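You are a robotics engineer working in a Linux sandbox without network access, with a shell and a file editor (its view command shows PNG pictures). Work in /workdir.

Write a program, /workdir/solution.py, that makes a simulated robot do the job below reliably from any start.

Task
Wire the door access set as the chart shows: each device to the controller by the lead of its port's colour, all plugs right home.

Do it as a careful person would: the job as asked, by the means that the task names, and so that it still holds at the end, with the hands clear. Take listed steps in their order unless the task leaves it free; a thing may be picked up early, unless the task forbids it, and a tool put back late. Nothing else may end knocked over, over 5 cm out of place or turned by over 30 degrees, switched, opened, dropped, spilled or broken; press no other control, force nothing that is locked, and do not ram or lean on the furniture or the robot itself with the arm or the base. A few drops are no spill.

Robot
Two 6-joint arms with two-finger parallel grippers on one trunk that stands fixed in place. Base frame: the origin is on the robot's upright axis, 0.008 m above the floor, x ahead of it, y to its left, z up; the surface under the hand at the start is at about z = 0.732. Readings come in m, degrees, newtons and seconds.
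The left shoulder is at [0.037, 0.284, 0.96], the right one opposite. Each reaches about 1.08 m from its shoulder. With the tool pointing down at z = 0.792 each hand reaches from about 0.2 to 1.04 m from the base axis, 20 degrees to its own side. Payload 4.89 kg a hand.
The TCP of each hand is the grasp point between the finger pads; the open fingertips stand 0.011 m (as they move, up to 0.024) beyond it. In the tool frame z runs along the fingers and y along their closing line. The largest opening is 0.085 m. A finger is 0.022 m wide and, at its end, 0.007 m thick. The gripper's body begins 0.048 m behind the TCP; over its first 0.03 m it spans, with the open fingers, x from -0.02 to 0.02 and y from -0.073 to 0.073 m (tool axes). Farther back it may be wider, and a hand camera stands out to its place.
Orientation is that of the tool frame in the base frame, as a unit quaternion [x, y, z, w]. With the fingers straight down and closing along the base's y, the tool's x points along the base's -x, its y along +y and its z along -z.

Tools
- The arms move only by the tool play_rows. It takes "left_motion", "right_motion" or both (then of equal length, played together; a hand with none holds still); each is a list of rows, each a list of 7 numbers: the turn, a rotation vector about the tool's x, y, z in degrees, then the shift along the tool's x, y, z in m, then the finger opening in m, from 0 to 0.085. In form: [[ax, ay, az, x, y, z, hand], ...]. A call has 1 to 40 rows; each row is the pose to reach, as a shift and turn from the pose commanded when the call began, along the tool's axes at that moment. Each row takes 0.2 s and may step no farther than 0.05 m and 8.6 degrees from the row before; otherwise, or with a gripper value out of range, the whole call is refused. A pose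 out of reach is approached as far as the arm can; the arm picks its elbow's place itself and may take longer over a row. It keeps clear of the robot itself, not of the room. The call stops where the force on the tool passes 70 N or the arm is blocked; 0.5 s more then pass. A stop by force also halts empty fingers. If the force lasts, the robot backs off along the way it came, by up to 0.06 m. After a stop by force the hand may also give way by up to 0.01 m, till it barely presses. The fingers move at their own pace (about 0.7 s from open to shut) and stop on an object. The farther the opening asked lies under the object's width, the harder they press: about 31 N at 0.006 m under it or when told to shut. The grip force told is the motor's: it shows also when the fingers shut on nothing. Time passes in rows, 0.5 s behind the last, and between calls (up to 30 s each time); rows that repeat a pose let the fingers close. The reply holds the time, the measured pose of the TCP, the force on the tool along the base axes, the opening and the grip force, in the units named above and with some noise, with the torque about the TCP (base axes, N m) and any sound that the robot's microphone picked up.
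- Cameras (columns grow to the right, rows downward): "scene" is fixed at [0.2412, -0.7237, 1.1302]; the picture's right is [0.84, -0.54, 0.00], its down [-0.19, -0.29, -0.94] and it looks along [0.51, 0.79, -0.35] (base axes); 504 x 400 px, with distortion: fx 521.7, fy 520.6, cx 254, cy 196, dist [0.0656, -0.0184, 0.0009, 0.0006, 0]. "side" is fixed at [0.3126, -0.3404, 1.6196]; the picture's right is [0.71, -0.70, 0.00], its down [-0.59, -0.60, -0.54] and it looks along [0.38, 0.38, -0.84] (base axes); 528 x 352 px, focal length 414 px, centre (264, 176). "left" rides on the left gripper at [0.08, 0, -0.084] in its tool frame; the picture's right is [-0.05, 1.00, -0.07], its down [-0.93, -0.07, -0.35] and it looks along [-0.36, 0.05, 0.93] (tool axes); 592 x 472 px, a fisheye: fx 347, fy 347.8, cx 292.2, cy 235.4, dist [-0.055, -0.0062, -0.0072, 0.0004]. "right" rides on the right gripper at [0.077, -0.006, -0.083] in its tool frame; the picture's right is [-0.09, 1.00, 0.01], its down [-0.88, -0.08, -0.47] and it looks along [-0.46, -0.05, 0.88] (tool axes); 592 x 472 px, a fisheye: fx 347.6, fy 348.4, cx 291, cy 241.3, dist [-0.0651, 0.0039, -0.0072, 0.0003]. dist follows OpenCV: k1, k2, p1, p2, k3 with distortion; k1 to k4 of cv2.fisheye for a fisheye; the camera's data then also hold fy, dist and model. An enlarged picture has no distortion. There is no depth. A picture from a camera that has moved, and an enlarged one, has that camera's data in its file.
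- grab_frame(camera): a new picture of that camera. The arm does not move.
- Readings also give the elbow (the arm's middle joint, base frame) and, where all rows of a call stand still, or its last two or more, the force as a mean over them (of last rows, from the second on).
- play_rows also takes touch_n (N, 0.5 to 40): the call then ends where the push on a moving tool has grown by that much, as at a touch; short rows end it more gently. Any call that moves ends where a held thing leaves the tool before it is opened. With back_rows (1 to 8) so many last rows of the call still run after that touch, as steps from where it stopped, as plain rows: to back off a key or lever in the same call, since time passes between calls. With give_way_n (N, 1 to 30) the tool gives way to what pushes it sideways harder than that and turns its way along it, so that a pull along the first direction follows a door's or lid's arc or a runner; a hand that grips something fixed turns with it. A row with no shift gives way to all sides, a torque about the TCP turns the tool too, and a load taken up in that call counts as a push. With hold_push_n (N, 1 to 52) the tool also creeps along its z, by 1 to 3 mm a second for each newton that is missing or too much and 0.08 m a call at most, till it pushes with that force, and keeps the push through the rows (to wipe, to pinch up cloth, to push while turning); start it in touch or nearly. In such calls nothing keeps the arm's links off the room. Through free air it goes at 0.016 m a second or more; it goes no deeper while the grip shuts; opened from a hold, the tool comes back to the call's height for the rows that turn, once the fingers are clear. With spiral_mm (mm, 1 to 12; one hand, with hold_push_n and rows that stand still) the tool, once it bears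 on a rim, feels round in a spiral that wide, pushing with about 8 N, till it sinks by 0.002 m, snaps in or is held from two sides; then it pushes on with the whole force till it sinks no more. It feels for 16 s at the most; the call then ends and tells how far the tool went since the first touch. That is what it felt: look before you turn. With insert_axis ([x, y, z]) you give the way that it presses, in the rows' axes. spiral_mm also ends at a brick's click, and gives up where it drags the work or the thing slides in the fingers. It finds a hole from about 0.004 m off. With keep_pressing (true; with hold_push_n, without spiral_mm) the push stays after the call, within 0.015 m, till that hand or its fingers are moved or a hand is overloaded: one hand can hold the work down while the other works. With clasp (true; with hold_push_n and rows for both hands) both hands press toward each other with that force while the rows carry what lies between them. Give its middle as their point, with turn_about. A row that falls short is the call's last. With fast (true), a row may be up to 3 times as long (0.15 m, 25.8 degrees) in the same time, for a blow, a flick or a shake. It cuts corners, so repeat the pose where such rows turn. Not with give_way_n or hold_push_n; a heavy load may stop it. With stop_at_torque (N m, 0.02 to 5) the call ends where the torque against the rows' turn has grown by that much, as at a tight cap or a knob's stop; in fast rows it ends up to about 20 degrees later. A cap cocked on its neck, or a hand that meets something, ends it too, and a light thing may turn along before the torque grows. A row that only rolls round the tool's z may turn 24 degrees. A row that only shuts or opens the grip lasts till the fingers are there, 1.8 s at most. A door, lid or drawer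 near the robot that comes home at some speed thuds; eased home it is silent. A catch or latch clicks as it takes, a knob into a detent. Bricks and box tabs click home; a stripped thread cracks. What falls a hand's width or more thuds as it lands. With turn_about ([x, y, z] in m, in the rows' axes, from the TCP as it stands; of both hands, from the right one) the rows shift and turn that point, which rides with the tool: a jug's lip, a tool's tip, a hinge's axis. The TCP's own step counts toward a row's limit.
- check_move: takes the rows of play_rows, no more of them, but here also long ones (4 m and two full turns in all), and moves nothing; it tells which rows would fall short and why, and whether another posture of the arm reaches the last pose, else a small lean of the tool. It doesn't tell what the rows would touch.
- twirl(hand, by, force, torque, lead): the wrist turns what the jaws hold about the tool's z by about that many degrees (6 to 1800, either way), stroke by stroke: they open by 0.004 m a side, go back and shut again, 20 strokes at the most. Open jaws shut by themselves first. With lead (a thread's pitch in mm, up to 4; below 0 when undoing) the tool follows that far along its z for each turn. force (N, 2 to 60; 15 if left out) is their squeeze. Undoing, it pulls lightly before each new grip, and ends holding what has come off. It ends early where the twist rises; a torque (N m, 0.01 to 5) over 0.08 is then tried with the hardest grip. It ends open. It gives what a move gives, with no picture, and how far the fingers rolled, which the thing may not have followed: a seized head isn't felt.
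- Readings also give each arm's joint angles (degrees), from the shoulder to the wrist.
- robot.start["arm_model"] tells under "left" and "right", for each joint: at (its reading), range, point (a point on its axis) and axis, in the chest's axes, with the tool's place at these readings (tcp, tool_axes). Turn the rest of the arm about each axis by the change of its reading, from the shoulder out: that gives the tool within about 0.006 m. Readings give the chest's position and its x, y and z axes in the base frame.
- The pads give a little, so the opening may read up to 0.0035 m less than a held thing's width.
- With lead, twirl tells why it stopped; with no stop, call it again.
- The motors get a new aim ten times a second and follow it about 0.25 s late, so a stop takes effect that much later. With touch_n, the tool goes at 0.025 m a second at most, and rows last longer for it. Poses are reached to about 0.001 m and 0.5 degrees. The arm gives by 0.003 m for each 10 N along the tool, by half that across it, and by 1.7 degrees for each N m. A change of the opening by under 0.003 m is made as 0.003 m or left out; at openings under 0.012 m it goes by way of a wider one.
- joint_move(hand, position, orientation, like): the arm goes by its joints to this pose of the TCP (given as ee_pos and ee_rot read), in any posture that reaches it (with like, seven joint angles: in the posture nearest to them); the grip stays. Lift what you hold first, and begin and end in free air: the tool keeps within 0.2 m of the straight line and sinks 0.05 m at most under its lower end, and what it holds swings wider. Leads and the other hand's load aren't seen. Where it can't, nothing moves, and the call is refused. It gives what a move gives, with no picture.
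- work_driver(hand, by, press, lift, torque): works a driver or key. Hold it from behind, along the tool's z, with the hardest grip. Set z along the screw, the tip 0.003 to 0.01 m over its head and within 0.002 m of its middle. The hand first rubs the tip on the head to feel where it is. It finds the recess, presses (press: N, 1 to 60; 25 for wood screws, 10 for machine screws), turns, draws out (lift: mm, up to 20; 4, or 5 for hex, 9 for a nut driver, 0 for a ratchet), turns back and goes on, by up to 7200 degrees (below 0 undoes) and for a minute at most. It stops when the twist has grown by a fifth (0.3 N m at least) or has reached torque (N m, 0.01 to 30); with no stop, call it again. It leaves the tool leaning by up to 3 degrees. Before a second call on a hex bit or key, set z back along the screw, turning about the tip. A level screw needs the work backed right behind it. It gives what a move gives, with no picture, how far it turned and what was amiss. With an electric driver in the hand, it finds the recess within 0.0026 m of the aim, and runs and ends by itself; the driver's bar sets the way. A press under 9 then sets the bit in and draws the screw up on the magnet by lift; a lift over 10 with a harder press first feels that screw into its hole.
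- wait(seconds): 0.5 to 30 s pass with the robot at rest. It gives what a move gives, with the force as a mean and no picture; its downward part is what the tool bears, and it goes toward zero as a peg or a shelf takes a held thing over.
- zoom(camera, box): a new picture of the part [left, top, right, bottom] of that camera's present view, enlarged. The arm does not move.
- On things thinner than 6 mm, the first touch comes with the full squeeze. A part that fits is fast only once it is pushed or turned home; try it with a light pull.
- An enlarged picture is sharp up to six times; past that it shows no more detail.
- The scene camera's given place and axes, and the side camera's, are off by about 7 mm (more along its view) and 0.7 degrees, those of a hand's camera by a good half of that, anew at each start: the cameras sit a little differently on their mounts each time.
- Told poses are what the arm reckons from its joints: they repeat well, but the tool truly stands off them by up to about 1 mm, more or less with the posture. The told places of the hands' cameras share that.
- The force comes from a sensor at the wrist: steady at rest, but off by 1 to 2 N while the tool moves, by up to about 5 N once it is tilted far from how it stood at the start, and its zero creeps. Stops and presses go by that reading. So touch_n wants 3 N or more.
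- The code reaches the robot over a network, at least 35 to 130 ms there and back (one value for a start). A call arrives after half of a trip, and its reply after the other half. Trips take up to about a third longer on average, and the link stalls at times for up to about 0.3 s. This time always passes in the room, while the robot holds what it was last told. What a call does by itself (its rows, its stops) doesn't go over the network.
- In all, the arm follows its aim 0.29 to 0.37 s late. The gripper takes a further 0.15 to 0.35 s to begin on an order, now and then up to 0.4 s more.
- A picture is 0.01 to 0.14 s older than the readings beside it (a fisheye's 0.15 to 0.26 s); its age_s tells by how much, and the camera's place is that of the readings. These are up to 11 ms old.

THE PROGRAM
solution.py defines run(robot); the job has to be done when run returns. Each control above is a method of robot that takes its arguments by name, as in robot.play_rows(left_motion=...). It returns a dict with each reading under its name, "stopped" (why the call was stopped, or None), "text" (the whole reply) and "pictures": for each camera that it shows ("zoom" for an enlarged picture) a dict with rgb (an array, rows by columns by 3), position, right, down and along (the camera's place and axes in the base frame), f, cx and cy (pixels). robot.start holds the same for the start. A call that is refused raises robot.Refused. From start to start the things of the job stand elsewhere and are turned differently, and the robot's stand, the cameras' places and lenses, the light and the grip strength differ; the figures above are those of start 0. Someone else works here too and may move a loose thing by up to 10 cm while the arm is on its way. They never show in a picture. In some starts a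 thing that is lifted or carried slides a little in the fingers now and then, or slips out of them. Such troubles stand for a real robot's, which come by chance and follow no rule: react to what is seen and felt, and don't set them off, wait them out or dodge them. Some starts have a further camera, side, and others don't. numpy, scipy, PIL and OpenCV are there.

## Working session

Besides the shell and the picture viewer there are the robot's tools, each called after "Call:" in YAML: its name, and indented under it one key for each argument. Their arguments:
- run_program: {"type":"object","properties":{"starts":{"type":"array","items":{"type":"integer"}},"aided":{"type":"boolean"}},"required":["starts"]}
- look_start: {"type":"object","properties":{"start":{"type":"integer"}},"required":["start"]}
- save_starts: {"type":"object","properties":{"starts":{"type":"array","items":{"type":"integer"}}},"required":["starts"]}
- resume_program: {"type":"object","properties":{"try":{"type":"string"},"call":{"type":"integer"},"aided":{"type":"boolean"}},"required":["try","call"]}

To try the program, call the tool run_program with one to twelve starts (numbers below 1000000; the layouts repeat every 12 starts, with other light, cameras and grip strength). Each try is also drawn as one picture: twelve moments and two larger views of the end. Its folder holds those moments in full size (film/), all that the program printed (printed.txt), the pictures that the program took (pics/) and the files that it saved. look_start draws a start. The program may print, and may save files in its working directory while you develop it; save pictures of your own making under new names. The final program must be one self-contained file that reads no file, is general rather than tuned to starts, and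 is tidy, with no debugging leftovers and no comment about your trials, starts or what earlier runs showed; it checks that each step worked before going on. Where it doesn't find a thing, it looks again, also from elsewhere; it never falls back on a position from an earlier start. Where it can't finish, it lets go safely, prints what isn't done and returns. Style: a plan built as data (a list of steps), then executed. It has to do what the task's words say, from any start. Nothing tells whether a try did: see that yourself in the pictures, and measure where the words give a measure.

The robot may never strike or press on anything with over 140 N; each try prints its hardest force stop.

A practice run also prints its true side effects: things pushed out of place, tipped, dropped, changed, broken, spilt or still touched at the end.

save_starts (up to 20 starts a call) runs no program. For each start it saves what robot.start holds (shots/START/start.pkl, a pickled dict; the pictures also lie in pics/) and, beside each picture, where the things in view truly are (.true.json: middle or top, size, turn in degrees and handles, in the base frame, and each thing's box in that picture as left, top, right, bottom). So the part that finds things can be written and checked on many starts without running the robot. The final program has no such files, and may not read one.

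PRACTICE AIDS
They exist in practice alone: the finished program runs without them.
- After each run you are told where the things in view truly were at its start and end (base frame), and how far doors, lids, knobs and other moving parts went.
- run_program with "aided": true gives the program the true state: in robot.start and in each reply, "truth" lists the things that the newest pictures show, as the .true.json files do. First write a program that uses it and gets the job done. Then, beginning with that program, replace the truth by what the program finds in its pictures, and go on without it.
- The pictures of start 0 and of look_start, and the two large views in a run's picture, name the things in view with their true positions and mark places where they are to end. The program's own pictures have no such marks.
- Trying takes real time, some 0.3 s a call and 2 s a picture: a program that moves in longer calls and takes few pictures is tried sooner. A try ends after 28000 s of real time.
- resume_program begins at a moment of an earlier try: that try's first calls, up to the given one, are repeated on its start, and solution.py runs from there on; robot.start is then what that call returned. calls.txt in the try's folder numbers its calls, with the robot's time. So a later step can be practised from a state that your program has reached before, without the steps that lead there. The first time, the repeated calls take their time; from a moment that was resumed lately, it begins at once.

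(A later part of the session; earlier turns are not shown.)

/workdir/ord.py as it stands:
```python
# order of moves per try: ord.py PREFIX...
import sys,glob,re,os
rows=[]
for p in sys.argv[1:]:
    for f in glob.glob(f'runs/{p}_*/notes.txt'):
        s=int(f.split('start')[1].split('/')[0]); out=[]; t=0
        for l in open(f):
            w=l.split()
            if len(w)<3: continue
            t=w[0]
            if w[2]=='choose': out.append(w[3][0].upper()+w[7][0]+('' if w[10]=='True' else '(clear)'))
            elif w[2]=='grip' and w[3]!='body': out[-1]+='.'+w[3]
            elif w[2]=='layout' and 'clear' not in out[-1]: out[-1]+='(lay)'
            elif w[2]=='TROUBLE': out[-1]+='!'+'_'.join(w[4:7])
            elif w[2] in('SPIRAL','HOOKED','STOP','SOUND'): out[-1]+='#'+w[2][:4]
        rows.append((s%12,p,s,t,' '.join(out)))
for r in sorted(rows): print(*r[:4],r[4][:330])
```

```bash
cd /workdir && cat src/g_job.py
```

```text
# ---------------------------------------------------------------- the job

LEANS = (0.2, 0.28, 0.36, 0.44, 0.52)       # of the fingers, for plugging in
BACKWARD_LEANS = (0.0, -0.2, -0.4)          # for moving a plug that cannot be gripped otherwise
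STEEPEST_LEAN = 0.56        # at which the hand's camera still clears the table
SPARE_REACH = 0.015         # kept short of the stretched arm
WORST_GRIP = 12.0           # cost from which a grip is not tried
HOVER = 0.045               # height of the last look at a plug before it is gripped
LIFT = 0.055                # height at which a plug is carried
STAND_OFF = 0.021           # gap between a plug's body and its port before it is pushed in
ARM_GIVE = 0.00015          # how much more the arm gives per newton along the tool than across it
STOP_PUSH = 22.0            # the least with which a plug is pressed against its stop once it has snapped in
MOST_PUSH = 55.0
SNUG = 0.0006               # a plug that is seen to stand out farther is pressed again
MOST_MOVES = 30
SEARCH_HEIGHT = 0.775       # at which the cameras aim while searching, a little over the table

# Rounds of places from which to search for the ports: left y, right y (both outwards), x, z.
SEARCHES = (((0.04, 0.28, 0.74, 0.9), (0.16, 0.16, 0.74, 0.93), (0.28, 0.04, 0.74, 0.9)),
            ((0.38, 0.1, 0.76, 0.9), (0.22, 0.22, 0.76, 0.88), (0.1, 0.38, 0.76, 0.9)),
            ((0.0, 0.33, 0.7, 0.92), (0.19, 0.19, 0.7, 0.9), (0.33, 0.0, 0.7, 0.92)))
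# Views for measuring the ports: place in the row for the left and the right hand, yaw, lean, distance, roll.
PORT_VIEWS = ((0.5, 6, 0.0, 0.45, 0.2, 0.0), (0, 4, 0.0, 0.45, 0.2, 0.0),
              (0.5, 8.5, 0.5, 0.6, 0.2, 0.0), (1.5, 7.5, 0.0, 0.5, 0.22, 0.4),
              (1, 8, 0.0, 0.2, 0.24, 0.0), (1.5, 7.5, 0.0, 0.5, 0.22, -0.4),
              (1, 8, -0.5, 0.6, 0.22, 0.0), (1.5, 7.5, 0.0, 0.8, 0.27, 0.0),
              (5, 9, 0.0, 0.45, 0.2, 0.0), (3, 8.5, 0.0, 0.45, 0.2, 0.0))
# Places from which to look for loose plugs: distance before the board, left y, right y (both outwards), height.
LOOKOUTS = ((0.17, 0.19, 0.19, 0.33), (0.27, 0.3, 0.05, 0.3), (0.27, 0.05, 0.3, 0.3),
            (0.2, 0.42, 0.42, 0.36), (0.1, 0.16, 0.16, 0.28))


class Trouble(Exception):
    """A step did not work."""


class Snag(Trouble):
    """A lead holds the hand back."""


@dataclass
class Move:
    """One plug's way to its port, or to a better place on the table."""
    plug: Plug
    port: Port
    cable: np.ndarray = None    # points along its cable
    aside: Pose = None          # where it is to be laid to make room for another lead
    to_port: bool = True
    arm: Arm = None
    grip: Grip = None
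    tip_covered: bool = False
    held: Pose = None           # the plug's pose in the tool frame
    twist: float = 0.0          # how far its body is rolled from that pose
    shots: list = field(default_factory=list)


class Job:
    """What is known of the set so far, and all that the arms do to it."""

    def __init__(self, robot):
        self.robot = robot
        self.arms = [Arm(robot, hand) for hand in HANDS]
        self.palettes = {}
        self.searches, self.sightings = itertools.cycle(SEARCHES), []
        self.ports, self.board = [], None
        self.maps, self.loose = [], []
        self.planner, self.order = None, []
        self.failures, self.laid, self.moves_left = Counter(), Counter(), MOST_MOVES
        self.held_back = False

    # ------------------------------------------------------------ looking

    @staticmethod
    def parking(arm):
        return Pose(np.array([0.6, 0.45 * SIDE[arm.hand], 1.0]), tool_axes(0.0, 0.1))

    def travel(self, targets):
        """Takes the empty hands to poses in free air; by feel, if something has held one of them back."""
        if self.held_back and self.board:
            for arm in self.arms:
                self.rise(arm, 0.15)
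        self.held_back = together(targets, **({"touch_n": 12} if self.held_back else {})) is not None

    def bring(self, arm, pose):
        """Takes one hand to a pose in free air and the other one out of its way."""
        self.travel({other: pose if other is arm else self.parking(other) for other in self.arms})
        if np.linalg.norm(arm.pose.at - pose.at) > 0.03:
            raise Trouble(f"the {arm.hand} hand did not get there")

    def view_from_above(self, arm, pose, slant, radius):
        choices = [arm.viewpoint(pose.at, yaw, lean, 0.2, max(slant, lean - 0.05) - lean)
                   for yaw in (np.clip(pose.yaw, -1.4, 1.4), 0.0) for lean in (0.0, 0.1, 0.2, 0.3, 0.4)]
        self.bring(arm, max(choices, key=lambda choice: min(arm.spare_reach(choice), SPARE_REACH)))
        return arm.look_at(pose.at, radius)

    def shot(self, view, colour):
        return self.palettes[view.kind].shot(view, colour)

    def find_ports(self):
        """Searches the table's far side for the ports, each time from other places."""
        for *sideways, x, z in next(self.searches):
            self.travel({arm: Pose(np.array([x, y * SIDE[arm.hand], z]), tool_axes(0.0, 0.6))
                         for arm, y in zip(self.arms, sideways)})
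            for arm in self.arms:
                middle = np.array([x + 0.14, arm.pose.at[1], SEARCH_HEIGHT])
                self.sightings += spot_frames(arm.look_at(middle, 0.17), Pose(middle, np.eye(3)))
        self.ports = ports_from(self.sightings)
        if not self.ports:
            raise Trouble("the ten ports were not found")

    def measure_ports(self):
        """Measures the ports' frames from many sides, which also shows how the cameras sit on the hands."""
        measures = []

        def measure(arm, middle):
            view = arm.look_at(middle, 0.085)
            for index, port in enumerate(self.ports):
                corners = frame_corners(view, port.pose, 0.014) if view.inside(view.pixels(port.pose.at), 20) else None
                if corners is not None:
                    measures.append((view, index, corners))

        facing = self.ports[0].pose.yaw
        for *indices, yaw, lean, distance, roll in PORT_VIEWS:
            middles = {arm: (self.ports[int(index)].pose.at + self.ports[int(index + 0.5)].pose.at) / 2
                       for arm, index in zip(self.arms, indices)}
            self.travel({arm: arm.viewpoint(middle, facing + yaw, lean, distance, 0.35, roll)
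                         for arm, middle in middles.items()})
            for arm, middle in middles.items():
                measure(arm, middle)
        for index, port in enumerate(self.ports):
            arm = self.arms[int(port.pose.at[1] < 0)]
            for yaw in (0.3, -0.3, 0.0):
                if sum(seen == index for _, seen, _ in measures) < 2:
                    self.bring(arm, arm.viewpoint(port.pose.at, facing + yaw, 0.6, 0.2, 0.35))
                    measure(arm, port.pose.at)
            if not any(seen == index for _, seen, _ in measures):
                raise Trouble(f"the {port.name} could not be measured")
        self.ports, fixes, scale, misfit = adjust(self.ports, measures)
        if misfit > 0.0005:
            raise Trouble("the views of the ports do not agree")
        for arm in self.arms:
            arm.fix = fixes[arm.hand]
        self.board = Board(self.ports, scale)
        note("ports", f"n {len(measures)} scale {scale:.3f} mis {misfit * 1e3:.3f}", ports=[(p.colour, p.on_controller, p.pose.at, p.pose.axes) for p in self.ports], fixes=fixes, scale=scale)  # DEV

    def take_lookout(self, lookout):
        """Brings both cameras over the table; gives the spots at which they look."""
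        before, *sideways, height = lookout
        spots = [np.array([self.board.pose.at[0], y * SIDE[hand], self.board.table]) for hand, y in zip(HANDS, sideways)]
        spots = {arm: spot + [self.board.distance(spot) - before, 0, 0] for arm, spot in zip(self.arms, spots)}
        self.travel({arm: arm.viewpoint(spot, 0.0, -0.1, height, 0.1) for arm, spot in spots.items()})
        return spots

    def table_grid(self, right=-0.66, left=0.66):
        x = self.board.pose.at[0]
        return level_grid((x - 0.36, right), (x + 0.1, left), self.board.table + self.board.half[2], 0.001)

    def learn_colours(self):
        """Learns how the leads look in each kind of picture."""
        spots = self.take_lookout(LOOKOUTS[0])
        views = [view for arm in self.arms for view in (arm.look(), arm.look_at(spots[arm], 0.25))]
        table = self.board.points(np.add.outer(np.arange(-0.27, -0.02, 0.001), 1j * np.arange(-0.5, 0.5, 0.001)), 0.007)
        for kind in {view.kind for view in views}:
            samples = [view.sample(table) for view in views if view.kind == kind]
            self.palettes[kind] = Palette()
            self.palettes[kind].learn(np.vstack([rgb * seen[..., None] for rgb, seen in samples]))
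        note("palettes", " | ".join(k + " " + " ".join(f"{p.hues[c]:.0f}/{100 * p.saturations[c]:.0f}" for c in HUES) for k, p in self.palettes.items()), palettes={k: (p.hues, p.saturations) for k, p in self.palettes.items()})  # DEV

    def look_over(self, lookout):
        """Adds the maps that both hands' cameras give from one pair of places."""
        seam = np.mean([spot[1] for spot in self.take_lookout(lookout).values()])
        note("survey", filled=[p.filled for p in self.ports], table=self.board.table)  # DEV
        for arm, grid in zip(self.arms, (self.table_grid(right=seam - 0.16), self.table_grid(left=seam + 0.16))):
            view = arm.look()
            self.maps.append(Map(view, self.palettes[view.kind], self.board, grid))

    def survey(self):
        """Finds the loose plugs, from more places as long as some are not clearly seen."""
        self.maps, found = [], {colour: [] for colour in HUES if self.board.empty_ports(colour)}
        for index, lookout in enumerate(LOOKOUTS):
            self.look_over(lookout)
            self.loose = []
            for colour, plugs in found.items():
                plugs += [plug for ground in self.maps[-2:] for plug in ground.loose_plugs(colour)]
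                self.loose += distinct(plugs)[:len(self.board.empty_ports(colour))]
            note("loose", " ".join(f"{p.colour[0]}{p.quality:.2f}" for p in self.loose) + (" MISSING" if len(self.loose) < sum(not p.filled for p in self.ports) else ""), plugs=[(p.colour, p.pose.at, p.pose.yaw) for p in self.loose])  # DEV
            clear = sum(plug.quality > 0.7 for plug in self.loose)
            if clear == sum(not port.filled for port in self.ports) or (clear and index >= 2):
                return

    def inspect(self, port):
        """Looks whether a plug sticks in the port and is right home; gives it as seen."""
        seat = self.board.seat(port)
        shots = [self.shot(self.view_from_above(self.arms[int(port.pose.at[1] < 0)], seat, 0.15, 0.035), port.colour)]
        fits = [fit_plug(shots, Plug(port.colour, seat.nudged([-gap, 0, 0, roll, 0, 0])),
                         [0.003, 0.001, 0.0004, 0.1, 0.02, 0.04], self.board.scale,
                         usable=lambda places, normals: normals @ seat.axes[:, 0] < 0.2)
                for gap in (0.0, 0.004, 0.008) for roll in (0.0, np.pi / 4, np.pi / 2)]
        seen = max(fits, key=lambda fit: fit.quality)
        port.filled = seen.quality > 0.4 or (port.filled and overlap(shots, seat, self.board.scale) > 0.2)
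        if seen.quality > 0.6 or not port.filled:
            port.seated = port.filled and seat.into(seen.pose.at)[0] > (-0.002 if port.seated else -SNUG)
        note("inspect", f"{port.name} seated {port.seated} q {seen.quality:.2f} {mm(seat.into(seen.pose.at))}", index=self.ports.index(port))  # DEV
        return seen

    # ------------------------------------------------------------ choosing

    def map_at(self, point):
        return min(self.maps, key=lambda ground: np.linalg.norm((ground.view.pose.at - point)[:2])
                   - ground.values(ground.seen, point[None])[0])

    def others(self, plug):
        return [other for other in self.loose if np.linalg.norm((other.pose.at - plug.pose.at)[:2]) > 0.012]

    @staticmethod
    def strain(arm, lean, poses):
        """By how much holding a plug at these poses is beyond the arm's easy reach."""
        spare = min(arm.spare_reach(tips_at(pose.at + height * UP, pose.yaw, lean))
                    for pose in poses for height in (-0.007, LIFT))
        return max(0.0, SPARE_REACH - spare, max(-pose.at[1] * SIDE[arm.hand] for pose in poses) - 0.24)

    def arm_for(self, *poses):
        """The arm that reaches a plug at all these poses, or else at the first."""
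        def drawbacks(arm):
            return (min(self.strain(arm, lean, poses[:1]) for lean in LEANS + BACKWARD_LEANS),
                    min(self.strain(arm, lean, poses) for lean in LEANS) > 0,
                    max(-pose.at[1] * SIDE[arm.hand] for pose in poses))

        return min(self.arms, key=drawbacks)

    def moves_of(self, colour):
        """The loose plugs of a lead with their ports, so that its two ends do not cross."""
        ports = self.board.empty_ports(colour)
        plugs = sorted((plug for plug in self.loose if plug.colour == colour),
                       key=lambda plug: -plug.pose.out([-0.04, 0, 0])[1])
        if len(plugs) == 1:
            ports.sort(key=lambda port: np.linalg.norm(port.pose.at - plugs[0].pose.at))
        return [Move(plug, port) for plug, port in zip(plugs, ports)]

    def end_of(self, port):
        return port.colour, self.board.ports_of(port.colour).index(port)

    def trace_lead(self, colour, moves):
        """The lead as it lies, and where each colour is seen on it.

        For planning the order, a plug that is out of sight counts as lying before its port.
        """
        board, ports = self.board, self.board.ports_of(colour)
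        seats = [board.flat(board.seat(port).at) for port in ports]
        ends, yaws = [seat - 0.12 * (not port.filled) for seat, port in zip(seats, ports)], [0.0, 0.0]
        own = {end: move for (lead, end), move in moves.items() if lead == colour}
        for end, move in own.items():
            outward = (0.8, -0.8)[end]
            ends[end] = board.flat(move.plug.pose.at)
            yaws[end] = outward + wrap(move.plug.pose.yaw - board.pose.yaw - outward)
        lead = Lead(seats, ends, yaws)
        points, shown = self.map_at(board.points(lead.line.mean(), 0.0)).trace(colour, lead.course(board))
        lead.line = board.flat(points[::len(points) // len(LINKS)])
        for end, move in own.items():
            move.cable = points[::(1, -1)[end]][:230]
        return lead, {name: board.flat(points[where]) for name, where in shown.items()}

    def difficulty(self, move):
        """What speaks against making this move now."""
        ground, colour = self.map_at(move.plug.pose.at), move.port.colour
        obstacles = ground.obstacles(move.plug, move.cable, self.others(move.plug))
        grips = rated(body_grips(move.plug, self.board), ground, obstacles)
< truncated lines 270-439 >
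...at))
        self.take_along(move, drawn, lifted, lifted.shifted(-back * self.board.pose.axes[:, 0]))

    # ------------------------------------------------------------ laying a plug down

    def lying_at(self, place):
        return Pose(self.board.points(place, self.board.half[2]), self.board.pose.axes)

    def free_place(self, move):
        """The place in reach at which the held plug is best left for now, rather on the way to its port."""
        def cost(place):
            return (self.planner.cost([(*self.end_of(move.port), place), *self.order])
                    + 6 * abs(place - self.board.flat(move.port.pose.at) + 0.14)
                    + 300 * self.strain(move.arm, move.grip.lean, [self.lying_at(place)]))

        return self.lying_at(min(PLACES, key=cost))

    def set_down(self, move, place, height):
        above = place.shifted(height * UP) * move.held.inverse()
        self.take_along(move, above)
        move.arm.go(above.shifted(-height * UP), step=0.005, touch_n=5)

    def draw_out(self, move):
        """Pulls the plug by its cable to where it lies free."""
        now, board = move.arm.pose * move.held, self.board
        away = unit((move.grip.place.at - now.at) * [1, 1, 0])
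        others = [lead for colour, lead in self.planner.leads.items() if colour != move.plug.colour]
        pulls = [length * heading(angle) @ away for length in (0.04, 0.06, 0.08, 0.1) for angle in np.linspace(-1, 1, 9)]
        pull = min(pulls, key=lambda pull: (sum(lead.hindrance(board.flat(now.at + pull), True) for lead in others)
                                            + 30 * np.linalg.norm(pull - 0.05 * away)
                                            + 100 * max(0.0, abs(board.distance(now.at + pull) - 0.14) - 0.065)))
        note("drawout", f"by {mm(pull)}")  # DEV
        self.take_along(move, move.arm.aim.shifted(0.004 * UP + 0.03 * away))
        self.set_down(move, now.shifted(pull), 0.01)
        self.failures[move.port, "body"] /= 2

    def lay_out(self, move):
        """Lays the lifted plug where it is free and points at the board; one with a flat tip on its broad face."""
        place = move.aside or self.free_place(move)
        self.laid[self.end_of(move.port)] += 1
        note("layout", f"at {np.round(self.board.flat(place.at), 3)}")  # DEV
        if move.plug.colour in FLAT_TIPS:
            tilt = -np.clip(move.twist, -0.95, 0.95)
            place = place.shifted(0.015 * abs(tilt) * UP).rolled(tilt)
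        self.set_down(move, place, self.board.table + self.board.half[2] + LIFT - place.at[2])

    def put_away(self, move, snagged):
        """Gets a plug that is still held back onto the table: to a free place, or else to where it came from."""
        arm = move.arm
        if not snagged:
            with contextlib.suppress(Trouble):
                self.take_along(move, self.over_port(move) * move.held.inverse())
                return self.lay_out(move)
        height = max(0.0, arm.pose.at[2] - move.grip.tool.at[2])
        arm.go(backed(move.grip.tool, height), step=0.02, touch_n=15)
        arm.go(backed(arm.aim, -height), step=0.005, touch_n=5)

    def rise(self, arm, height):
        """Draws the fingertips up to that height over the table, and tips off a cable that hangs on them."""
        unloaded, yaw = arm.force, yaw_of(arm.aim.axes[:, 1]) - np.pi / 2
        for lean in (0.0, -0.3, 0.3, 0.0, 0.0):
            rise = self.board.table + height + FINGER_TIP - arm.pose.at[2]
            if rise < 0.002 or not arm.go(backed(arm.aim, rise / -arm.aim.axes[2, 2]), step=0.015, touch_n=7):
                return
            note("HOOKED", f"F {arm.force}")  # DEV
            tips = arm.aim.out([0, 0, FINGER_TIP]) + unit(arm.force - unloaded) * [0.02, 0.02, 0.005]
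            arm.go(backed(Pose(tips, tool_axes(yaw, lean)), FINGER_TIP), step=0.003, touch_n=10)
        self.held_back = True

    def let_go(self, move, height):
        """Opens the fingers and draws the hand up."""
        arm = move.arm
        arm.aim = arm.pose
        if arm.asked_width == 0.0:
            arm.go(arm.aim, width=arm.width + (0.008 if move.port.filled else 0.015), rest=1)
            arm.aim = arm.pose
        self.rise(arm, height)

    # ------------------------------------------------------------ plugging in

    def before_port(self, move, gap, height=0.0):
        """Pose of the plug with its body that far from the port's face and that much above the hole."""
        return self.board.seat(move.port).nudged([-gap, 0.0, height, 0, 0, 0])

    def over_port(self, move):
        return self.before_port(move, 0.035, LIFT + self.board.half[2] - PORT_HEIGHT)

    def showing_pose(self, move):
        """Pose before the port at which the camera sees the plug's front edge against the bare face."""
        sight = move.held.into(move.arm.mount.at) - self.board.half * [1, 0, 1]
        return self.before_port(move, STAND_OFF, STAND_OFF * sight[2] / -sight[0] - self.board.half[2] + 0.002)

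    def can_insert(self, move):
        """Whether the plug, as it sits in the fingers, can be pushed home."""
        home = self.board.seat(move.port) * move.held.inverse()
        lean = np.arcsin(home.axes[:, 2] @ move.port.pose.axes[:, 0])
        return ((abs(move.twist) < 0.1 or move.plug.colour not in FLAT_TIPS) and 0.05 < lean < 0.65
                and move.arm.spare_reach(home) > 0.008 and self.finger_room(move) > 0.001)

    def finger_room(self, move):
        """The space between the fingers and the device when the plug is home."""
        corner = move.held.into([-FINGER_HALF, 0.0, FINGER_TIP])
        return self.board.half[0] - corner[0]

    def carry(self, move):
        self.take_along(move, *(pose * move.held.inverse() for pose in (self.over_port(move), self.showing_pose(move))))

    def check_hold(self, move, play=0.002, good=0.7):
        """Measures how the plug sits in the fingers now; play is how far it may have slid lengthwise."""
        arm = move.arm
        expected = Plug(move.plug.colour, arm.pose * move.held.rolled(move.twist))
        shot = self.shot(arm.look_at(expected.pose.at, 0.03), expected.colour)
        seen = fit_held_plug(shot, expected, arm.pose, arm.width, self.board.scale, play, good)
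        note("hold", f"q {seen.quality:.2f} by {mm(expected.pose.into(seen.pose.at))} {eul(expected.pose.axes.T @ seen.pose.axes)}", held=(move.held.at, move.held.axes), colour=expected.colour)  # DEV
        if seen.quality > 0.5:
            body = arm.pose.inverse() * seen.pose
            move.twist = np.arctan2(-body.axes[1, 2], body.axes[1, 1])
            move.held = body.rolled(-move.twist)
        tipped = abs(seen.pose.axes[2, 0] - expected.pose.axes[2, 0]) > 0.09
        if seen.quality <= 0.5 or tipped or not self.can_insert(move):
            raise Trouble("the plug has shifted in the fingers")

    def push(self, move):
        """Pushes along the port's axis in short steps until the plug is home, bears on the rim or sticks.

        A plug snaps in a little short of its stop, so the push goes on until the force has grown again.
        Gives the gap that is then left between the plug's body and the device.
        """
        arm, port = move.arm, move.port
        home, axis = self.board.seat(port) * move.held.inverse(), port.pose.axes[:, 0]
        fingers = home.axes[:, 2]
        yielding = ARM_GIVE * (fingers - axis * (fingers @ axis)) * (fingers @ axis)
        start, unloaded = arm.aim, arm.force
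        travel = force = gap = 0.0
        at_stop = STOP_PUSH
        trace = []  # DEV
        while travel < 0.04:
            travel += 0.0035 if force < 10 else 0.002
            stopped = arm.go(start.shifted(travel * axis + force * yielding), step=0.002)
            force, gap = (unloaded - arm.force) @ axis, (home.at - arm.pose.at) @ axis
            trace.append(f"{gap * 1e3:.1f}:{force:.0f}" + "!" * arm.heard("snap"))  # DEV
            if arm.heard("snap") and gap < 0.005:
                port.filled = port.seated = True
                at_stop = max(at_stop, force + 9.0)
            if port.seated and (force > at_stop or gap < -0.003):
                break
            limit = MOST_PUSH if gap < TIP_LENGTH[port.colour] * self.board.scale - 0.003 else 16.0
            if stopped or force > limit or gap < 0.001 - self.finger_room(move):
                break
        note("push", " ".join(trace) + f" side {np.round(((arm.force - unloaded) @ port.pose.axes)[1:], 0)} {'' if port.seated else 'NOSNAP'}")  # DEV
        arm.go(Pose(arm.pose.at - 0.0005 * axis, arm.aim.axes), step=0.004)
        return gap

    def insert(self, move):
        """Pushes the plug in, feels for the hole if the tip bears on its rim, and looks again if that fails too."""
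        arm, port = move.arm, move.port
        axis, tip = port.pose.axes[:, 0], TIP_LENGTH[port.colour] * self.board.scale
        for attempt in range(3):
            entry = self.before_port(move, tip + 0.003) * move.held.inverse()
            arm.aim = arm.pose
            if not arm.go(self.before_port(move, STAND_OFF) * move.held.inverse(), entry, step=0.004, touch_n=10):
                arm.settle(entry)
            gap = self.push(move)
            in_mouth = tip - 0.004 < gap < tip - 0.0015
            if in_mouth or (attempt and gap > tip - 0.004):
                arm.go(arm.aim.shifted(-0.002 * axis), step=0.002)
                arm.play([arm.aim] * 5, hold_push_n=10, spiral_mm=2.5 if in_mouth else 4,
                         insert_axis=(arm.aim.axes.T @ axis).tolist())
                port.filled = port.seated = arm.heard("snap")
                arm.aim = arm.pose
                note("SPIRAL", f"{mm((arm.pose.at - entry.at) @ port.pose.axes)}")  # DEV
                gap = self.push(move)
            if port.seated:
                return
            arm.go(arm.aim.shifted((gap - STAND_OFF) * axis), step=0.002)
            if gap < tip - 0.004:
                raise Trouble("the plug did not snap home")
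            on_face = gap > tip - 0.0015
            move.held = move.held.nudged([on_face * (gap - tip + 0.0005), 0, 0, 0, 0, 0])
            self.take_along(move, self.showing_pose(move) * move.held.inverse())
            self.check_hold(move, play=0.0003 if on_face else 0.002, good=0.86)
        raise Trouble("the tip did not find the hole")

    # ------------------------------------------------------------ the steps of the plan

    def remaining_steps(self, move):
        """What follows once the plug is held."""
        if move.grip.kind == "cable":
            return [self.draw_out]
        return [self.lift, self.carry, self.check_hold, self.insert] if move.to_port else [self.lift, self.lay_out]

    def make(self, move):
        """Makes one move; if a part of it fails, the plug is laid down for another try."""
        smooth = False
        try:
            for step in (self.examine, self.approach, self.pick):
                step(move)
            for step in self.remaining_steps(move):
                step(move)
            smooth = move.grip.kind == "body" and move.grip.cost < 2.0
            if not move.to_port:
                self.failures[move.port, move.grip.kind] += 0.4
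        except (Trouble, self.robot.Refused) as trouble:
            print(f"{move.port.name}: {trouble}")
            note("TROUBLE", str(trouble))  # DEV
            self.failures[move.port] += 1
            if move.grip is None:
                return
            snagged = isinstance(trouble, Snag)
            for kind in ("body", "sweep") if snagged and move.grip.kind != "cable" else (move.grip.kind,):
                self.failures[move.port, kind] += 2.0 if snagged else 1.0 if move.held is None else 0.3
            if move.held is not None:
                self.put_away(move, snagged)
        self.let_go(move, 0.08 if smooth else 0.15)

    def wire(self):
        """Plugs in all loose plugs, one after the other."""
        while self.moves_left and not all(port.filled for port in self.ports):
            self.moves_left -= 1
            self.survey()
            if not self.loose:
                print("No loose plug is in sight.")
                return
            self.make(self.choose())

    def press_home(self, port, plug):
        """Grips a plug that sticks part way in its port and pushes it home."""
        arm = self.arm_for(plug.pose, self.board.seat(port))
        lean = min(LEANS, key=lambda lean: self.strain(arm, lean, [plug.pose]))
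        place = Pose(plug.pose.at, port.pose.axes).nudged([-0.002, 0, -self.board.half[2], 0, 0, 0])
        move = Move(plug, port, arm=arm, grip=Grip("body", place, 0.024, 0.0, lean=lean))
        try:
            self.bring(arm, backed(move.grip.tool, 0.06))
            arm.go(backed(move.grip.tool, 0.04), width=move.grip.opening, rest=3)
            self.pick(move)
            self.push(move)
        except (Trouble, self.robot.Refused) as trouble:
            print(f"{port.name}: {trouble}")
        self.let_go(move, 0.15)

    def check_all(self):
        """Looks at every port and presses home the plugs that are not."""
        for port in self.ports:
            plug = self.inspect(port)
            proud = plug.quality > 0.6 and self.board.seat(port).into(plug.pose.at)[0] < -SNUG
            if port.filled and (proud or not port.seated):
                self.press_home(port, plug)
                self.inspect(port)
        if self.undone():
            raise Trouble("not every plug is home")

    def withdraw(self):
        """Opens both hands and takes them well clear of the set."""
        self.travel({arm: self.parking(arm) for arm in self.arms})
        if self.held_back:
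            raise Trouble("a hand was stopped on its way")

    def undone(self):
        return [port.name for port in self.ports if not port.seated] if self.ports else ["all ports"]


@dataclass
class Step:
    name: str
    actions: tuple           # each raises Trouble if it did not work
    tries: int
    always: bool = False     # also after a step that failed


PLAN = [Step("locate the ports", (Job.find_ports, Job.measure_ports), tries=4),
        Step("learn the leads' colours", (Job.learn_colours,), tries=2),
        Step("wire the set", (Job.wire, Job.check_all), tries=3),
        Step("clear the hands", (Job.withdraw,), tries=2, always=True)]


def carry_out(step, job):
    for _ in range(step.tries):
        try:
            for action in step.actions:
                action(job)
            return True
        except (Trouble, job.robot.Refused) as trouble:
            print(f"{step.name}: {trouble}")
    return False


def run(robot):
    robot = Spy(robot)  # DEV
    job, on_track = Job(robot), True
    for step in PLAN:
        if on_track or step.always:
            on_track = carry_out(step, job)
    save_log()  # DEV
    print("Not done: " + ", ".join(job.undone()) if job.undone() else "All ten plugs are home.")
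```

```bash
cd /workdir && python -c "
import random
random.seed(31)
print([random.randrange(1000,83000)*12+k for k in range(12)])
random.seed(33)
print([random.randrange(1000,83000)*12+k for k in range(12)])
"; ls runs | tail -20; tail -20 solution.py; sed -n 268,442p src/g_job.py
```

```text
[31308, 750577, 188786, 629871, 233548, 80057, 230142, 188863, 853820, 376593, 231562, 243851]
[909048, 275065, 378818, 448143, 765352, 849821, 841470, 305359, 982640, 803769, 516886, 842891]
023_start575216
023_start608406
023_start678497
023_start845755
023_start943179
024_start975143
025_start975143
026_start975143
027_start114821
027_start128308
027_start320907
027_start409797
027_start412146
027_start448021
027_start461798
027_start535868
027_start597694
027_start645719
027_start766788
027_start860659
    if text: NOTES.append(f"{CLOCK[0]:.0f} p{sum(e[0] in ('zoom', 'grab_frame') for e in LOG) - 1} {tag} {text}")
def mm(v): return np.round(np.asarray(v) * 1000, 1).tolist()
def eul(R): return np.round(Rotation.from_matrix(R).as_euler('ZYX', degrees=True), 1).tolist()
def save_log():
    open('notes.txt', 'w').write('\n'.join(NOTES) + '\n')


# ---- fault injection for practice: the fingers lose the plug at some moves
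_carry = Job.carry; _n = [0]
def _lossy(self, move):
    _n[0] += 1
    if _n[0] in (3, 8, 12):
        arm = move.arm; goal = self.over_port(move) * move.held.inverse()
        if _n[0] == 8: arm.go(between(arm.aim, goal, 3)[1], step=0.02, touch_n=10)
        else: arm.go(goal, self.showing_pose(move) * move.held.inverse(), step=0.02, touch_n=10)
        arm.go(arm.aim, width=0.022, rest=3); arm.go(arm.aim.shifted(0.02 * UP), width=0.0, rest=3, touch_n=8)
        move.held = None
        raise Trouble("injected loss of the plug")
    _carry(self, move)
Job.carry = _lossy
        obstacles = ground.obstacles(move.plug, move.cable, self.others(move.plug))
        grips = rated(body_grips(move.plug, self.board), ground, obstacles)
        return (0.3 * min(WORST_GRIP, *(grip.cost for grip in grips)) + 2.0 * max(0, self.failures[move.port] - 2)
                + 8.0 * (len(self.moves_of(colour)) < len(self.board.empty_ports(colour)))
                + 20.0 * max(0.0, 0.75 - move.plug.quality))

    def choose(self):
        """The next move, from the best order for all that is still to do."""
        def surcharge(order):
            return (sum(share * difficulties[move[:2]] for share, move in zip((1.0, 0.5), order))
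                    + sum(self.laid[move[:2]] for move in order if move[2] is not None))

        moves = {self.end_of(move.port): move for colour in HUES for move in self.moves_of(colour)}
        leads, covers = zip(*(self.trace_lead(colour, moves) for colour in HUES))
        self.planner = Planner(dict(zip(HUES, leads)), dict(zip(HUES, covers)))
        difficulties = {end: self.difficulty(move) for end, move in moves.items()}
        kept = [move for move in self.order if move[:2] in moves]
        self.order = self.planner.search([(*end, None) for end in moves if (*end, None) not in kept] + kept, surcharge)
        note("order", f"{self.planner.cost(self.order):.1f} " + " ".join(m[0][0].upper() + "dc"[moves[m[:2]].port.on_controller] + ("" if m[2] is None else f"({-m[2].real:.2f},{m[2].imag:.2f})") for m in self.order) + " |" + "".join(f" {a[0]}{b[0]}:{int(o[a])},{int(o[b])}" for a, b in itertools.combinations(HUES, 2) for o, u in [self.planner.layers(a, b)] if (o[a] or o[b]) and any(e[0] in (a, b) for e in moves)))  # DEV
        colour, end, place = self.order[0]
        move = moves[colour, end]
        if place is not None:
            move.aside, move.to_port = self.lying_at(self.order.pop(0)[2]), False
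        move.arm = self.arm_for(move.plug.pose, move.aside or self.board.seat(move.port))
        note("choose", f"{move.port.name} {move.arm.hand} to_port {move.to_port} at {np.round(self.board.flat(move.plug.pose.at), 3)} yaw {np.degrees(move.plug.pose.yaw):.0f} first {difficulties[colour, end]:.1f}")  # DEV
        return move

    # ------------------------------------------------------------ picking up

    def view_from_side(self, move):
        arm, plug = move.arm, move.plug

        def drawback(pose):
            sight = plug.pose.at + np.linspace(0.05, 0.35, 15)[:, None] * ((pose * arm.mount).at - plug.pose.at)
            return (max(0.0, SPARE_REACH - arm.spare_reach(pose)) + max(0.0, -self.board.distance(pose.at) - 0.02)
                    + 0.02 * self.board.is_hit_by(sight) - 0.01 * pose.at[1] * SIDE[arm.hand])

        choices = [arm.aim.shifted(side * 0.12 * heading(plug.pose.yaw)[:, 1]) for side in (1, -1)]
        arm.go(min(choices, key=drawback), rest=3)
        return arm.look_at(plug.pose.at + 0.006 * UP, 0.042)

    def examine(self, move):
        """Measures the plug from above and from one side, and settles how to grip it."""
        rough, board, others = move.plug, self.board, self.others(move.plug)
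        ground = self.map_at(move.cable.mean(0))
        grips = rated(cable_grips(rough, move.cable, ground), ground, ground.obstacles(rough, move.cable, others))
        view = self.view_from_above(move.arm, rough.pose, 0.2, 0.085)
        grid = Pose(rough.pose.at, heading(rough.pose.yaw)).out(level_grid((-0.09, -0.08), (0.07, 0.08), 0.0, 0.0007))
        ground = Map(view, self.palettes[view.kind], board, grid)
        near = [seen for seen in ground.loose_plugs(rough.colour)
                if np.linalg.norm(seen.pose.at - rough.pose.at) < 0.025]
        plug = max(near + [replace(rough, quality=rough.quality * 0.7)],
                   key=lambda seen: seen.quality - 8 * np.linalg.norm(seen.pose.at - rough.pose.at))
        move.shots = [self.shot(view, plug.colour)]
        move.plug = fit_plug(move.shots, plug, [0.003, 0.003, 0.0003, 0.01, 0.01, 0.1], board.scale)
        move.shots.append(self.shot(self.view_from_side(move), plug.colour))
        move.plug = plug = fit_loose_plug(move.shots, move.plug, board.scale)
        note("examine", f"q {plug.quality:.2f} z {mm(plug.pose.at[2] - board.half[2] - board.table)} ypr {eul(plug.pose.axes)}")  # DEV
        if plug.quality >= 0.3:
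            obstacles = ground.obstacles(plug, move.cable, others)
            nose = ground.covered(plug.pose.out(BOX * [0.014, 0.009, 0.004] + [0.018, 0, 0]))
            move.tip_covered = (obstacles[0] & nose).sum() * ground.step ** 2 > 1e-5
            grips += rated(body_grips(plug, board), ground, obstacles)
        elif not self.failures[move.port]:
            raise Trouble("the plug is not where it was seen")
        self.settle_grip(move, grips)

    def settle_grip(self, move, grips):
        """Takes the cheapest grip that the arm reaches and for which the gripper has room."""
        goal = move.aside or self.board.seat(move.port)
        whole_way = [lean for lean in LEANS if not self.strain(move.arm, lean, [move.plug.pose, goal])]
        extras = {lean: 1.5 * abs(lean - LEANS[0]) + 2.0 * (lean not in whole_way) for lean in LEANS + BACKWARD_LEANS}
        nose_up = np.arcsin(move.plug.pose.axes[2, 0])
        worst = max(WORST_GRIP, 4 * self.failures[move.port])
        for grip, lean in sorted(itertools.product(grips, extras), key=lambda choice: (
                choice[0].cost + extras[choice[1]] + 2.5 * self.failures[move.port, choice[0].kind])):
            grip = replace(grip, lean=min(lean + nose_up * (nose_up > 0.06), STEEPEST_LEAN))
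            if grip.cost < worst and grip.fits(self.board) and self.strain(move.arm, grip.lean, [grip.place]) < 0.01:
                move.grip = grip
                move.to_port = move.to_port and grip.kind != "cable" and lean in whole_way
                note("grip", f"{grip.kind} cost {grip.cost:.1f} at {mm(move.plug.pose.into(grip.place.at))} open {mm(grip.opening)} lean {grip.lean:.2f} entry {mm(grip.entry)} tip {move.tip_covered} to_port {move.to_port}")  # DEV
                return
        self.failures[move.port] += 3
        raise Trouble("there is no room to grip the plug")

    def centre_on_cable(self, move):
        """Shifts a grip sideways onto the cable as it is seen from close by."""
        view, mask = self.shot(move.arm.look_at(move.grip.place.at, 0.032), move.plug.colour)
        grid = level_grid((-0.008, -0.015), (0.008, 0.015), 0.002, 0.0005)
        shares = ndimage.gaussian_filter1d((view.sample(move.grip.place.out(grid), mask)[0] > 0.5).mean(0), 2)
        note("centre", f"share {shares.max():.2f} by {mm(grid[0, shares.argmax(), 1])}")  # DEV
        if shares.max() < 0.3:
            raise Trouble("the cable does not lie as it did")
        move.grip.place = move.grip.place.nudged([0, grid[0, shares.argmax(), 1], 0, 0, 0, 0])

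    def approach(self, move):
        """Hovers over the plug and measures it once more, from close by."""
        arm, grip, board = move.arm, move.grip, self.board
        hover = backed(grip.tool, HOVER / np.cos(grip.lean))
        if arm.go(backed(hover, 0.04), hover, width=max(grip.opening, 0.024), step=0.025, rest=3):
            raise Trouble("the way to the plug is blocked")
        if grip.kind == "cable":
            return self.centre_on_cable(move)
        move.shots.append(self.shot(arm.look_at(move.plug.pose.at, 0.032), move.plug.colour))
        plug = fit_plug(move.shots, move.plug, [0.002, 0.002, 0.002, 0.1, 0.1, 0.1], board.scale)
        note("approach", f"q {plug.quality:.2f} moved {mm(move.plug.pose.into(plug.pose.at))} z {mm(plug.pose.at[2] - board.half[2] - board.table)} ypr {eul(plug.pose.axes)}")  # DEV
        if overlap(move.shots[-1:], plug.pose, board.scale) < 0.3:
            raise Trouble("the plug does not lie as it did")
        bottom = plug.pose.at[2] - board.half[2]
        if abs(bottom - board.table) < 0.0015 and abs(plug.pose.axes[2, :2]).max() < 0.035:
            board.table_heights.append(bottom)
            flat = Pose(np.r_[plug.pose.at[:2], board.table + board.half[2]], heading(plug.pose.yaw))
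            plug = fit_plug(move.shots, Plug(plug.colour, flat), [0.002, 0.002, 1e-5, 1e-4, 1e-4, 0.05], board.scale,
                            (0.0015, 0.0007))
        grip.place = board.footing(plug) * board.footing(move.plug).inverse() * grip.place
        move.plug = plug

    def pick(self, move):
        """Feels down to the plug, shuts the fingers and tells from their opening what they hold."""
        arm, grip = move.arm, move.grip
        arm.aim = arm.pose
        if grip.kind == "sweep":
            arm.go(backed(grip.sweep[0], HOVER - 0.012), width=0.0, step=0.015, rest=3)
            if arm.go(*grip.sweep, step=0.004, touch_n=6):
                raise Trouble("the cable over the plug does not give way")
            arm.go(arm.aim, width=grip.opening, rest=1)
        arm.go(grip.tool, width=grip.opening, step=0.004, touch_n=5)
        note("down", f"off {mm(arm.pose.at - grip.tool.at)} F {arm.force} w {mm(arm.width)}")  # DEV
        if arm.pose.at[2] - grip.tool.at[2] > 0.0075:
            raise Trouble("the fingers met something beside the plug")
        arm.go(arm.aim, width=0.0, rest=1)
        held = arm.pose.inverse() * move.plug.pose
        note("shut", f"w {mm(arm.width)} F {arm.force} held {mm(held.at)} grip {arm.reply[arm.hand + '_grasp_force']}")  # DEV
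        if grip.kind == "cable":
            if not 0.001 < arm.width < 2 * BOOT_RADIUS + 0.001:
                raise Trouble("the cable is not between the fingers")
            move.held = held
            return
        _, wide, high = 2 * self.board.half
        if not high - 0.002 < arm.width < (np.hypot(wide, high) if abs(move.plug.cant) > 0.25 else wide + 0.0015):
            raise Trouble("the fingers do not hold the plug alone")
        ahead = unit(held.axes[:, 0] * [1, 0, 1])
        move.held = Pose(held.at * [1, 0, 1], np.column_stack([ahead, [0, 1, 0], np.cross(ahead, [0, 1, 0])]))
        if arm.width < (wide + high) / 2 - 0.0003:
            move.twist = np.pi / 2 * (-1) ** self.moves_left
        elif arm.width > wide + 0.0015:
            move.twist = wrap(move.plug.pose.roll, np.pi) - grip.cant
        move.to_port = move.to_port and self.can_insert(move)

    @staticmethod
    def take_along(move, *tool_poses):
        """Carries what is held through these poses, feeling for a snagged lead."""
        arm, width = move.arm, move.arm.width
        for _ in range(2):
            stopped = arm.go(*tool_poses, step=0.02, touch_n=10)
            note("carry", f"w {mm(arm.width)} F {arm.force} {(stopped or '')[:60]}")  # DEV
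            if arm.width < 0.7 * width - 0.001:
                move.held = None
                raise Trouble("the lead slipped out of the fingers")
            if not stopped:
                return
            if "left the tool" not in stopped:
                break
        raise Snag("the lead is caught")

    def lift(self, move):
        """Lifts the plug over the plugs that stick in their ports, first drawing its tip from under a cable."""
        arm = move.arm
        drawn = arm.aim.shifted(0.003 * UP - 0.025 * move.tip_covered * move.grip.place.axes[:, 0])
        rise = max(0.015, self.board.table + self.board.half[2] + LIFT - (drawn * move.held).at[2])
        lifted = backed(drawn, rise / np.cos(move.grip.lean))
        back = max(0.0, 0.055 - self.board.distance((lifted * move.held).at))
        self.take_along(move, drawn, lifted, lifted.shifted(-back * self.board.pose.axes[:, 0]))

    # ------------------------------------------------------------ laying a plug down
```

Call:
run_program:
  starts: [750577,233548,188863,231562]

```text
start 750577: the program ran to its end; ended at 845 s after 471 calls; force stops 0; side effects: none; picture: runs/028_start750577/film.png
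truly, at the start (base frame, m): blue lead middle [0.614, 0.157, 0.751]; blue plug middle [0.73, 0.212, 0.755], turned -85.0 degrees; blue plug middle [0.717, 0.1, 0.755], turned -93.0 degrees; red lead middle [0.7, 0.118, 0.751]; red plug middle [0.817, 0.16, 0.755], turned -96.0 degrees; red plug middle [0.794, 0.085, 0.755], turned -72.0 degrees; yellow lead middle [0.711, -0.026, 0.752]; yellow plug middle [0.809, -0.024, 0.755], turned -124.0 degrees; yellow plug middle [0.806, -0.121, 0.755], turned -122.0 degrees; orange lead middle [0.639, -0.079, 0.751]; orange plug middle [0.734, -0.049, 0.755], turned -106.0 degrees; orange plug middle [0.758, -0.116, 0.755], turned -90.0 degrees; green lead middle [0.644, -0.281, 0.751]; green plug middle [0.721, -0.163, 0.755], turned -57.0 degrees; green plug middle [0.767, -0.366, 0.755], turned -105.0 degrees
truly, at the end (base frame, m): blue lead middle [0.749, 0.05, 0.765]; blue plug middle [0.851, 0.123, 0.781], turned -86.0 degrees; blue plug middle [0.86, -0.005, 0.781], turned -86.0 degrees; red lead middle [0.749, 0.117, 0.764]; red plug middle [0.843, 0.215, 0.781], turned -85.0 degrees; red plug middle [0.856, 0.033, 0.781], turned -86.0 degrees; yellow lead middle [0.764, -0.145, 0.762]; yellow plug middle [0.866, -0.082, 0.781], turned -86.0 degrees; yellow plug middle [0.874, -0.2, 0.781], turned -86.0 degrees; orange lead middle [0.783, -0.235, 0.766]; orange plug middle [0.867, -0.121, 0.781], turned -86.0 degrees; orange plug middle [0.883, -0.35, 0.781], turned -88.0 degrees; green lead middle [0.779, -0.173, 0.766]; green plug middle [0.864, -0.044, 0.781], turned -86.0 degrees; green plug middle [0.88, -0.275, 0.781], turned -86.0 degrees
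blue port of the controller: injected loss of the plug
orange port of the controller: injected loss of the plug
green port of the controller: injected loss of the plug
All ten plugs are home.

start 233548: the program ran to its end; ended at 767 s after 435 calls; force stops 0; side effects: none; picture: runs/028_start233548/film.png
truly, at the start (base frame, m): blue lead middle [0.71, 0.256, 0.737]; blue plug middle [0.805, 0.315, 0.741], turned -76.0 degrees; blue plug middle [0.832, 0.205, 0.741], turned -98.0 degrees; red lead middle [0.618, 0.052, 0.736]; red plug middle [0.732, 0.106, 0.741], turned -75.0 degrees; red plug middle [0.719, 0.005, 0.742], turned -88.0 degrees; yellow lead middle [0.719, 0.005, 0.738]; yellow plug middle [0.821, 0.015, 0.741], turned -120.0 degrees; yellow plug middle [0.821, -0.037, 0.741], turned -65.0 degrees; orange lead middle [0.638, -0.076, 0.737]; orange plug middle [0.765, -0.017, 0.741], turned -85.0 degrees; orange plug middle [0.719, -0.157, 0.741], turned -84.0 degrees; green lead middle [0.704, -0.172, 0.738]; green plug middle [0.835, -0.135, 0.741], turned -102.0 degrees; green plug middle [0.78, -0.267, 0.741], turned -108.0 degrees
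truly, at the end (base frame, m): blue lead middle [0.761, 0.113, 0.751]; blue plug middle [0.868, 0.173, 0.768], turned -90.0 degrees; blue plug middle [0.868, 0.046, 0.768], turned -91.0 degrees; red lead middle [0.766, 0.178, 0.75]; red plug middle [0.867, 0.266, 0.768], turned -90.0 degrees; red plug middle [0.866, 0.085, 0.768], turned -90.0 degrees; yellow lead middle [0.76, -0.084, 0.749]; yellow plug middle [0.868, -0.032, 0.767], turned -90.0 degrees; yellow plug middle [0.867, -0.15, 0.768], turned -90.0 degrees; orange lead middle [0.772, -0.182, 0.751]; orange plug middle [0.866, -0.072, 0.768], turned -90.0 degrees; orange plug middle [0.865, -0.3, 0.768], turned -90.0 degrees; green lead middle [0.773, -0.11, 0.755]; green plug middle [0.868, 0.007, 0.768], turned -90.0 degrees; green plug middle [0.867, -0.225, 0.768], turned -91.0 degrees
yellow port of the device: injected loss of the plug
orange port of the controller: injected loss of the plug
orange port of the controller: injected loss of the plug
All ten plugs are home.

start 188863: the program ran to its end; ended at 689 s after 412 calls; force stops 0; side effects: none; picture: runs/028_start188863/film.png
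truly, at the start (base frame, m): blue lead middle [0.609, 0.206, 0.747]; blue plug middle [0.71, 0.291, 0.752], turned -97.0 degrees; blue plug middle [0.716, 0.11, 0.753], turned -104.0 degrees; red lead middle [0.719, 0.125, 0.748]; red plug middle [0.821, 0.154, 0.752], turned -101.0 degrees; red plug middle [0.826, 0.125, 0.752], turned -64.0 degrees; yellow lead middle [0.716, 0.021, 0.748]; yellow plug middle [0.844, 0.025, 0.752], turned -120.0 degrees; yellow plug middle [0.795, -0.043, 0.752], turned -108.0 degrees; orange lead middle [0.69, -0.138, 0.748]; orange plug middle [0.809, -0.123, 0.752], turned -108.0 degrees; orange plug middle [0.779, -0.219, 0.752], turned -108.0 degrees; green lead middle [0.619, -0.195, 0.749]; green plug middle [0.748, -0.166, 0.752], turned -111.0 degrees; green plug middle [0.685, -0.314, 0.752], turned -122.0 degrees
truly, at the end (base frame, m): blue lead middle [0.76, 0.078, 0.762]; blue plug middle [0.868, 0.149, 0.779], turned -90.0 degrees; blue plug middle [0.867, 0.021, 0.779], turned -90.0 degrees; red lead middle [0.765, 0.152, 0.762]; red plug middle [0.867, 0.242, 0.779], turned -90.0 degrees; red plug middle [0.866, 0.061, 0.779], turned -90.0 degrees; yellow lead middle [0.761, -0.129, 0.761]; yellow plug middle [0.867, -0.057, 0.779], turned -90.0 degrees; yellow plug middle [0.867, -0.175, 0.779], turned -90.0 degrees; orange lead middle [0.771, -0.21, 0.761]; orange plug middle [0.865, -0.097, 0.779], turned -90.0 degrees; orange plug middle [0.864, -0.325, 0.779], turned -90.0 degrees; green lead middle [0.771, -0.134, 0.766]; green plug middle [0.868, -0.018, 0.779], turned -90.0 degrees; green plug middle [0.867, -0.25, 0.779], turned -90.0 degrees
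yellow port of the device: injected loss of the plug
blue port of the controller: injected loss of the plug
blue port of the device: injected loss of the plug
All ten plugs are home.

start 231562: the program ran to its end; ended at 1104 s after 597 calls; force stops 0; side effects: none; picture: runs/028_start231562/film.png
truly, at the start (base frame, m): blue lead middle [0.665, 0.328, 0.739]; blue plug middle [0.755, 0.374, 0.743], turned -110.0 degrees; blue plug middle [0.78, 0.233, 0.743], turned -117.0 degrees; red lead middle [0.69, 0.085, 0.741]; red plug middle [0.768, 0.16, 0.743], turned -61.0 degrees; red plug middle [0.814, 0.032, 0.743], turned -74.0 degrees; yellow lead middle [0.694, 0.036, 0.739]; yellow plug middle [0.801, 0.066, 0.743], turned -125.0 degrees; yellow plug middle [0.795, -0.037, 0.743], turned -109.0 degrees; orange lead middle [0.596, -0.051, 0.737]; orange plug middle [0.698, 0.037, 0.744], turned -76.0 degrees; orange plug middle [0.702, -0.105, 0.744], turned -78.0 degrees; green lead middle [0.707, -0.126, 0.739]; green plug middle [0.826, -0.107, 0.743], turned -106.0 degrees; green plug middle [0.799, -0.204, 0.743], turned -106.0 degrees
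truly, at the end (base frame, m): blue lead middle [0.746, 0.138, 0.753]; blue plug middle [0.847, 0.209, 0.769], turned -86.0 degrees; blue plug middle [0.857, 0.081, 0.769], turned -86.0 degrees; red lead middle [0.749, 0.221, 0.753]; red plug middle [0.838, 0.302, 0.769], turned -86.0 degrees; red plug middle [0.852, 0.119, 0.769], turned -86.0 degrees; yellow lead middle [0.76, -0.05, 0.754]; yellow plug middle [0.862, 0.005, 0.769], turned -86.0 degrees; yellow plug middle [0.871, -0.113, 0.769], turned -86.0 degrees; orange lead middle [0.781, -0.144, 0.756]; orange plug middle [0.864, -0.033, 0.769], turned -86.0 degrees; orange plug middle [0.881, -0.263, 0.769], turned -86.0 degrees; green lead middle [0.775, -0.082, 0.754]; green plug middle [0.86, 0.043, 0.769], turned -85.0 degrees; green plug middle [0.877, -0.188, 0.769], turned -86.0 degrees
orange port of the device: injected loss of the plug
green port of the controller: the lead is caught
green port of the controller: the lead is caught
yellow port of the device: injected loss of the plug
blue port of the controller: injected loss of the plug
All ten plugs are home.
```

```bash
cd /workdir && python chk15c.py 028 2>&1 | tail -20; python ord.py 028_start231562 | cut -c1-400 | head -60
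```

```text
188863 [ 0.2 -0.2 -0.3  0.1  0.1  0.4  0.4  0.6  0.4  0.6]
231562 [ 0.  0.  0.  0.  0. -2.  0.  0.  0. -0.]
233548 [0.4 0.5 0.2 0.1 0.2 0.  0.2 0.5 0.1 0.3]
750577 [-0.1  0.2 -0.2  0.1  0.1 -0.1  0.1  0.3  0.2 -0.1]
```

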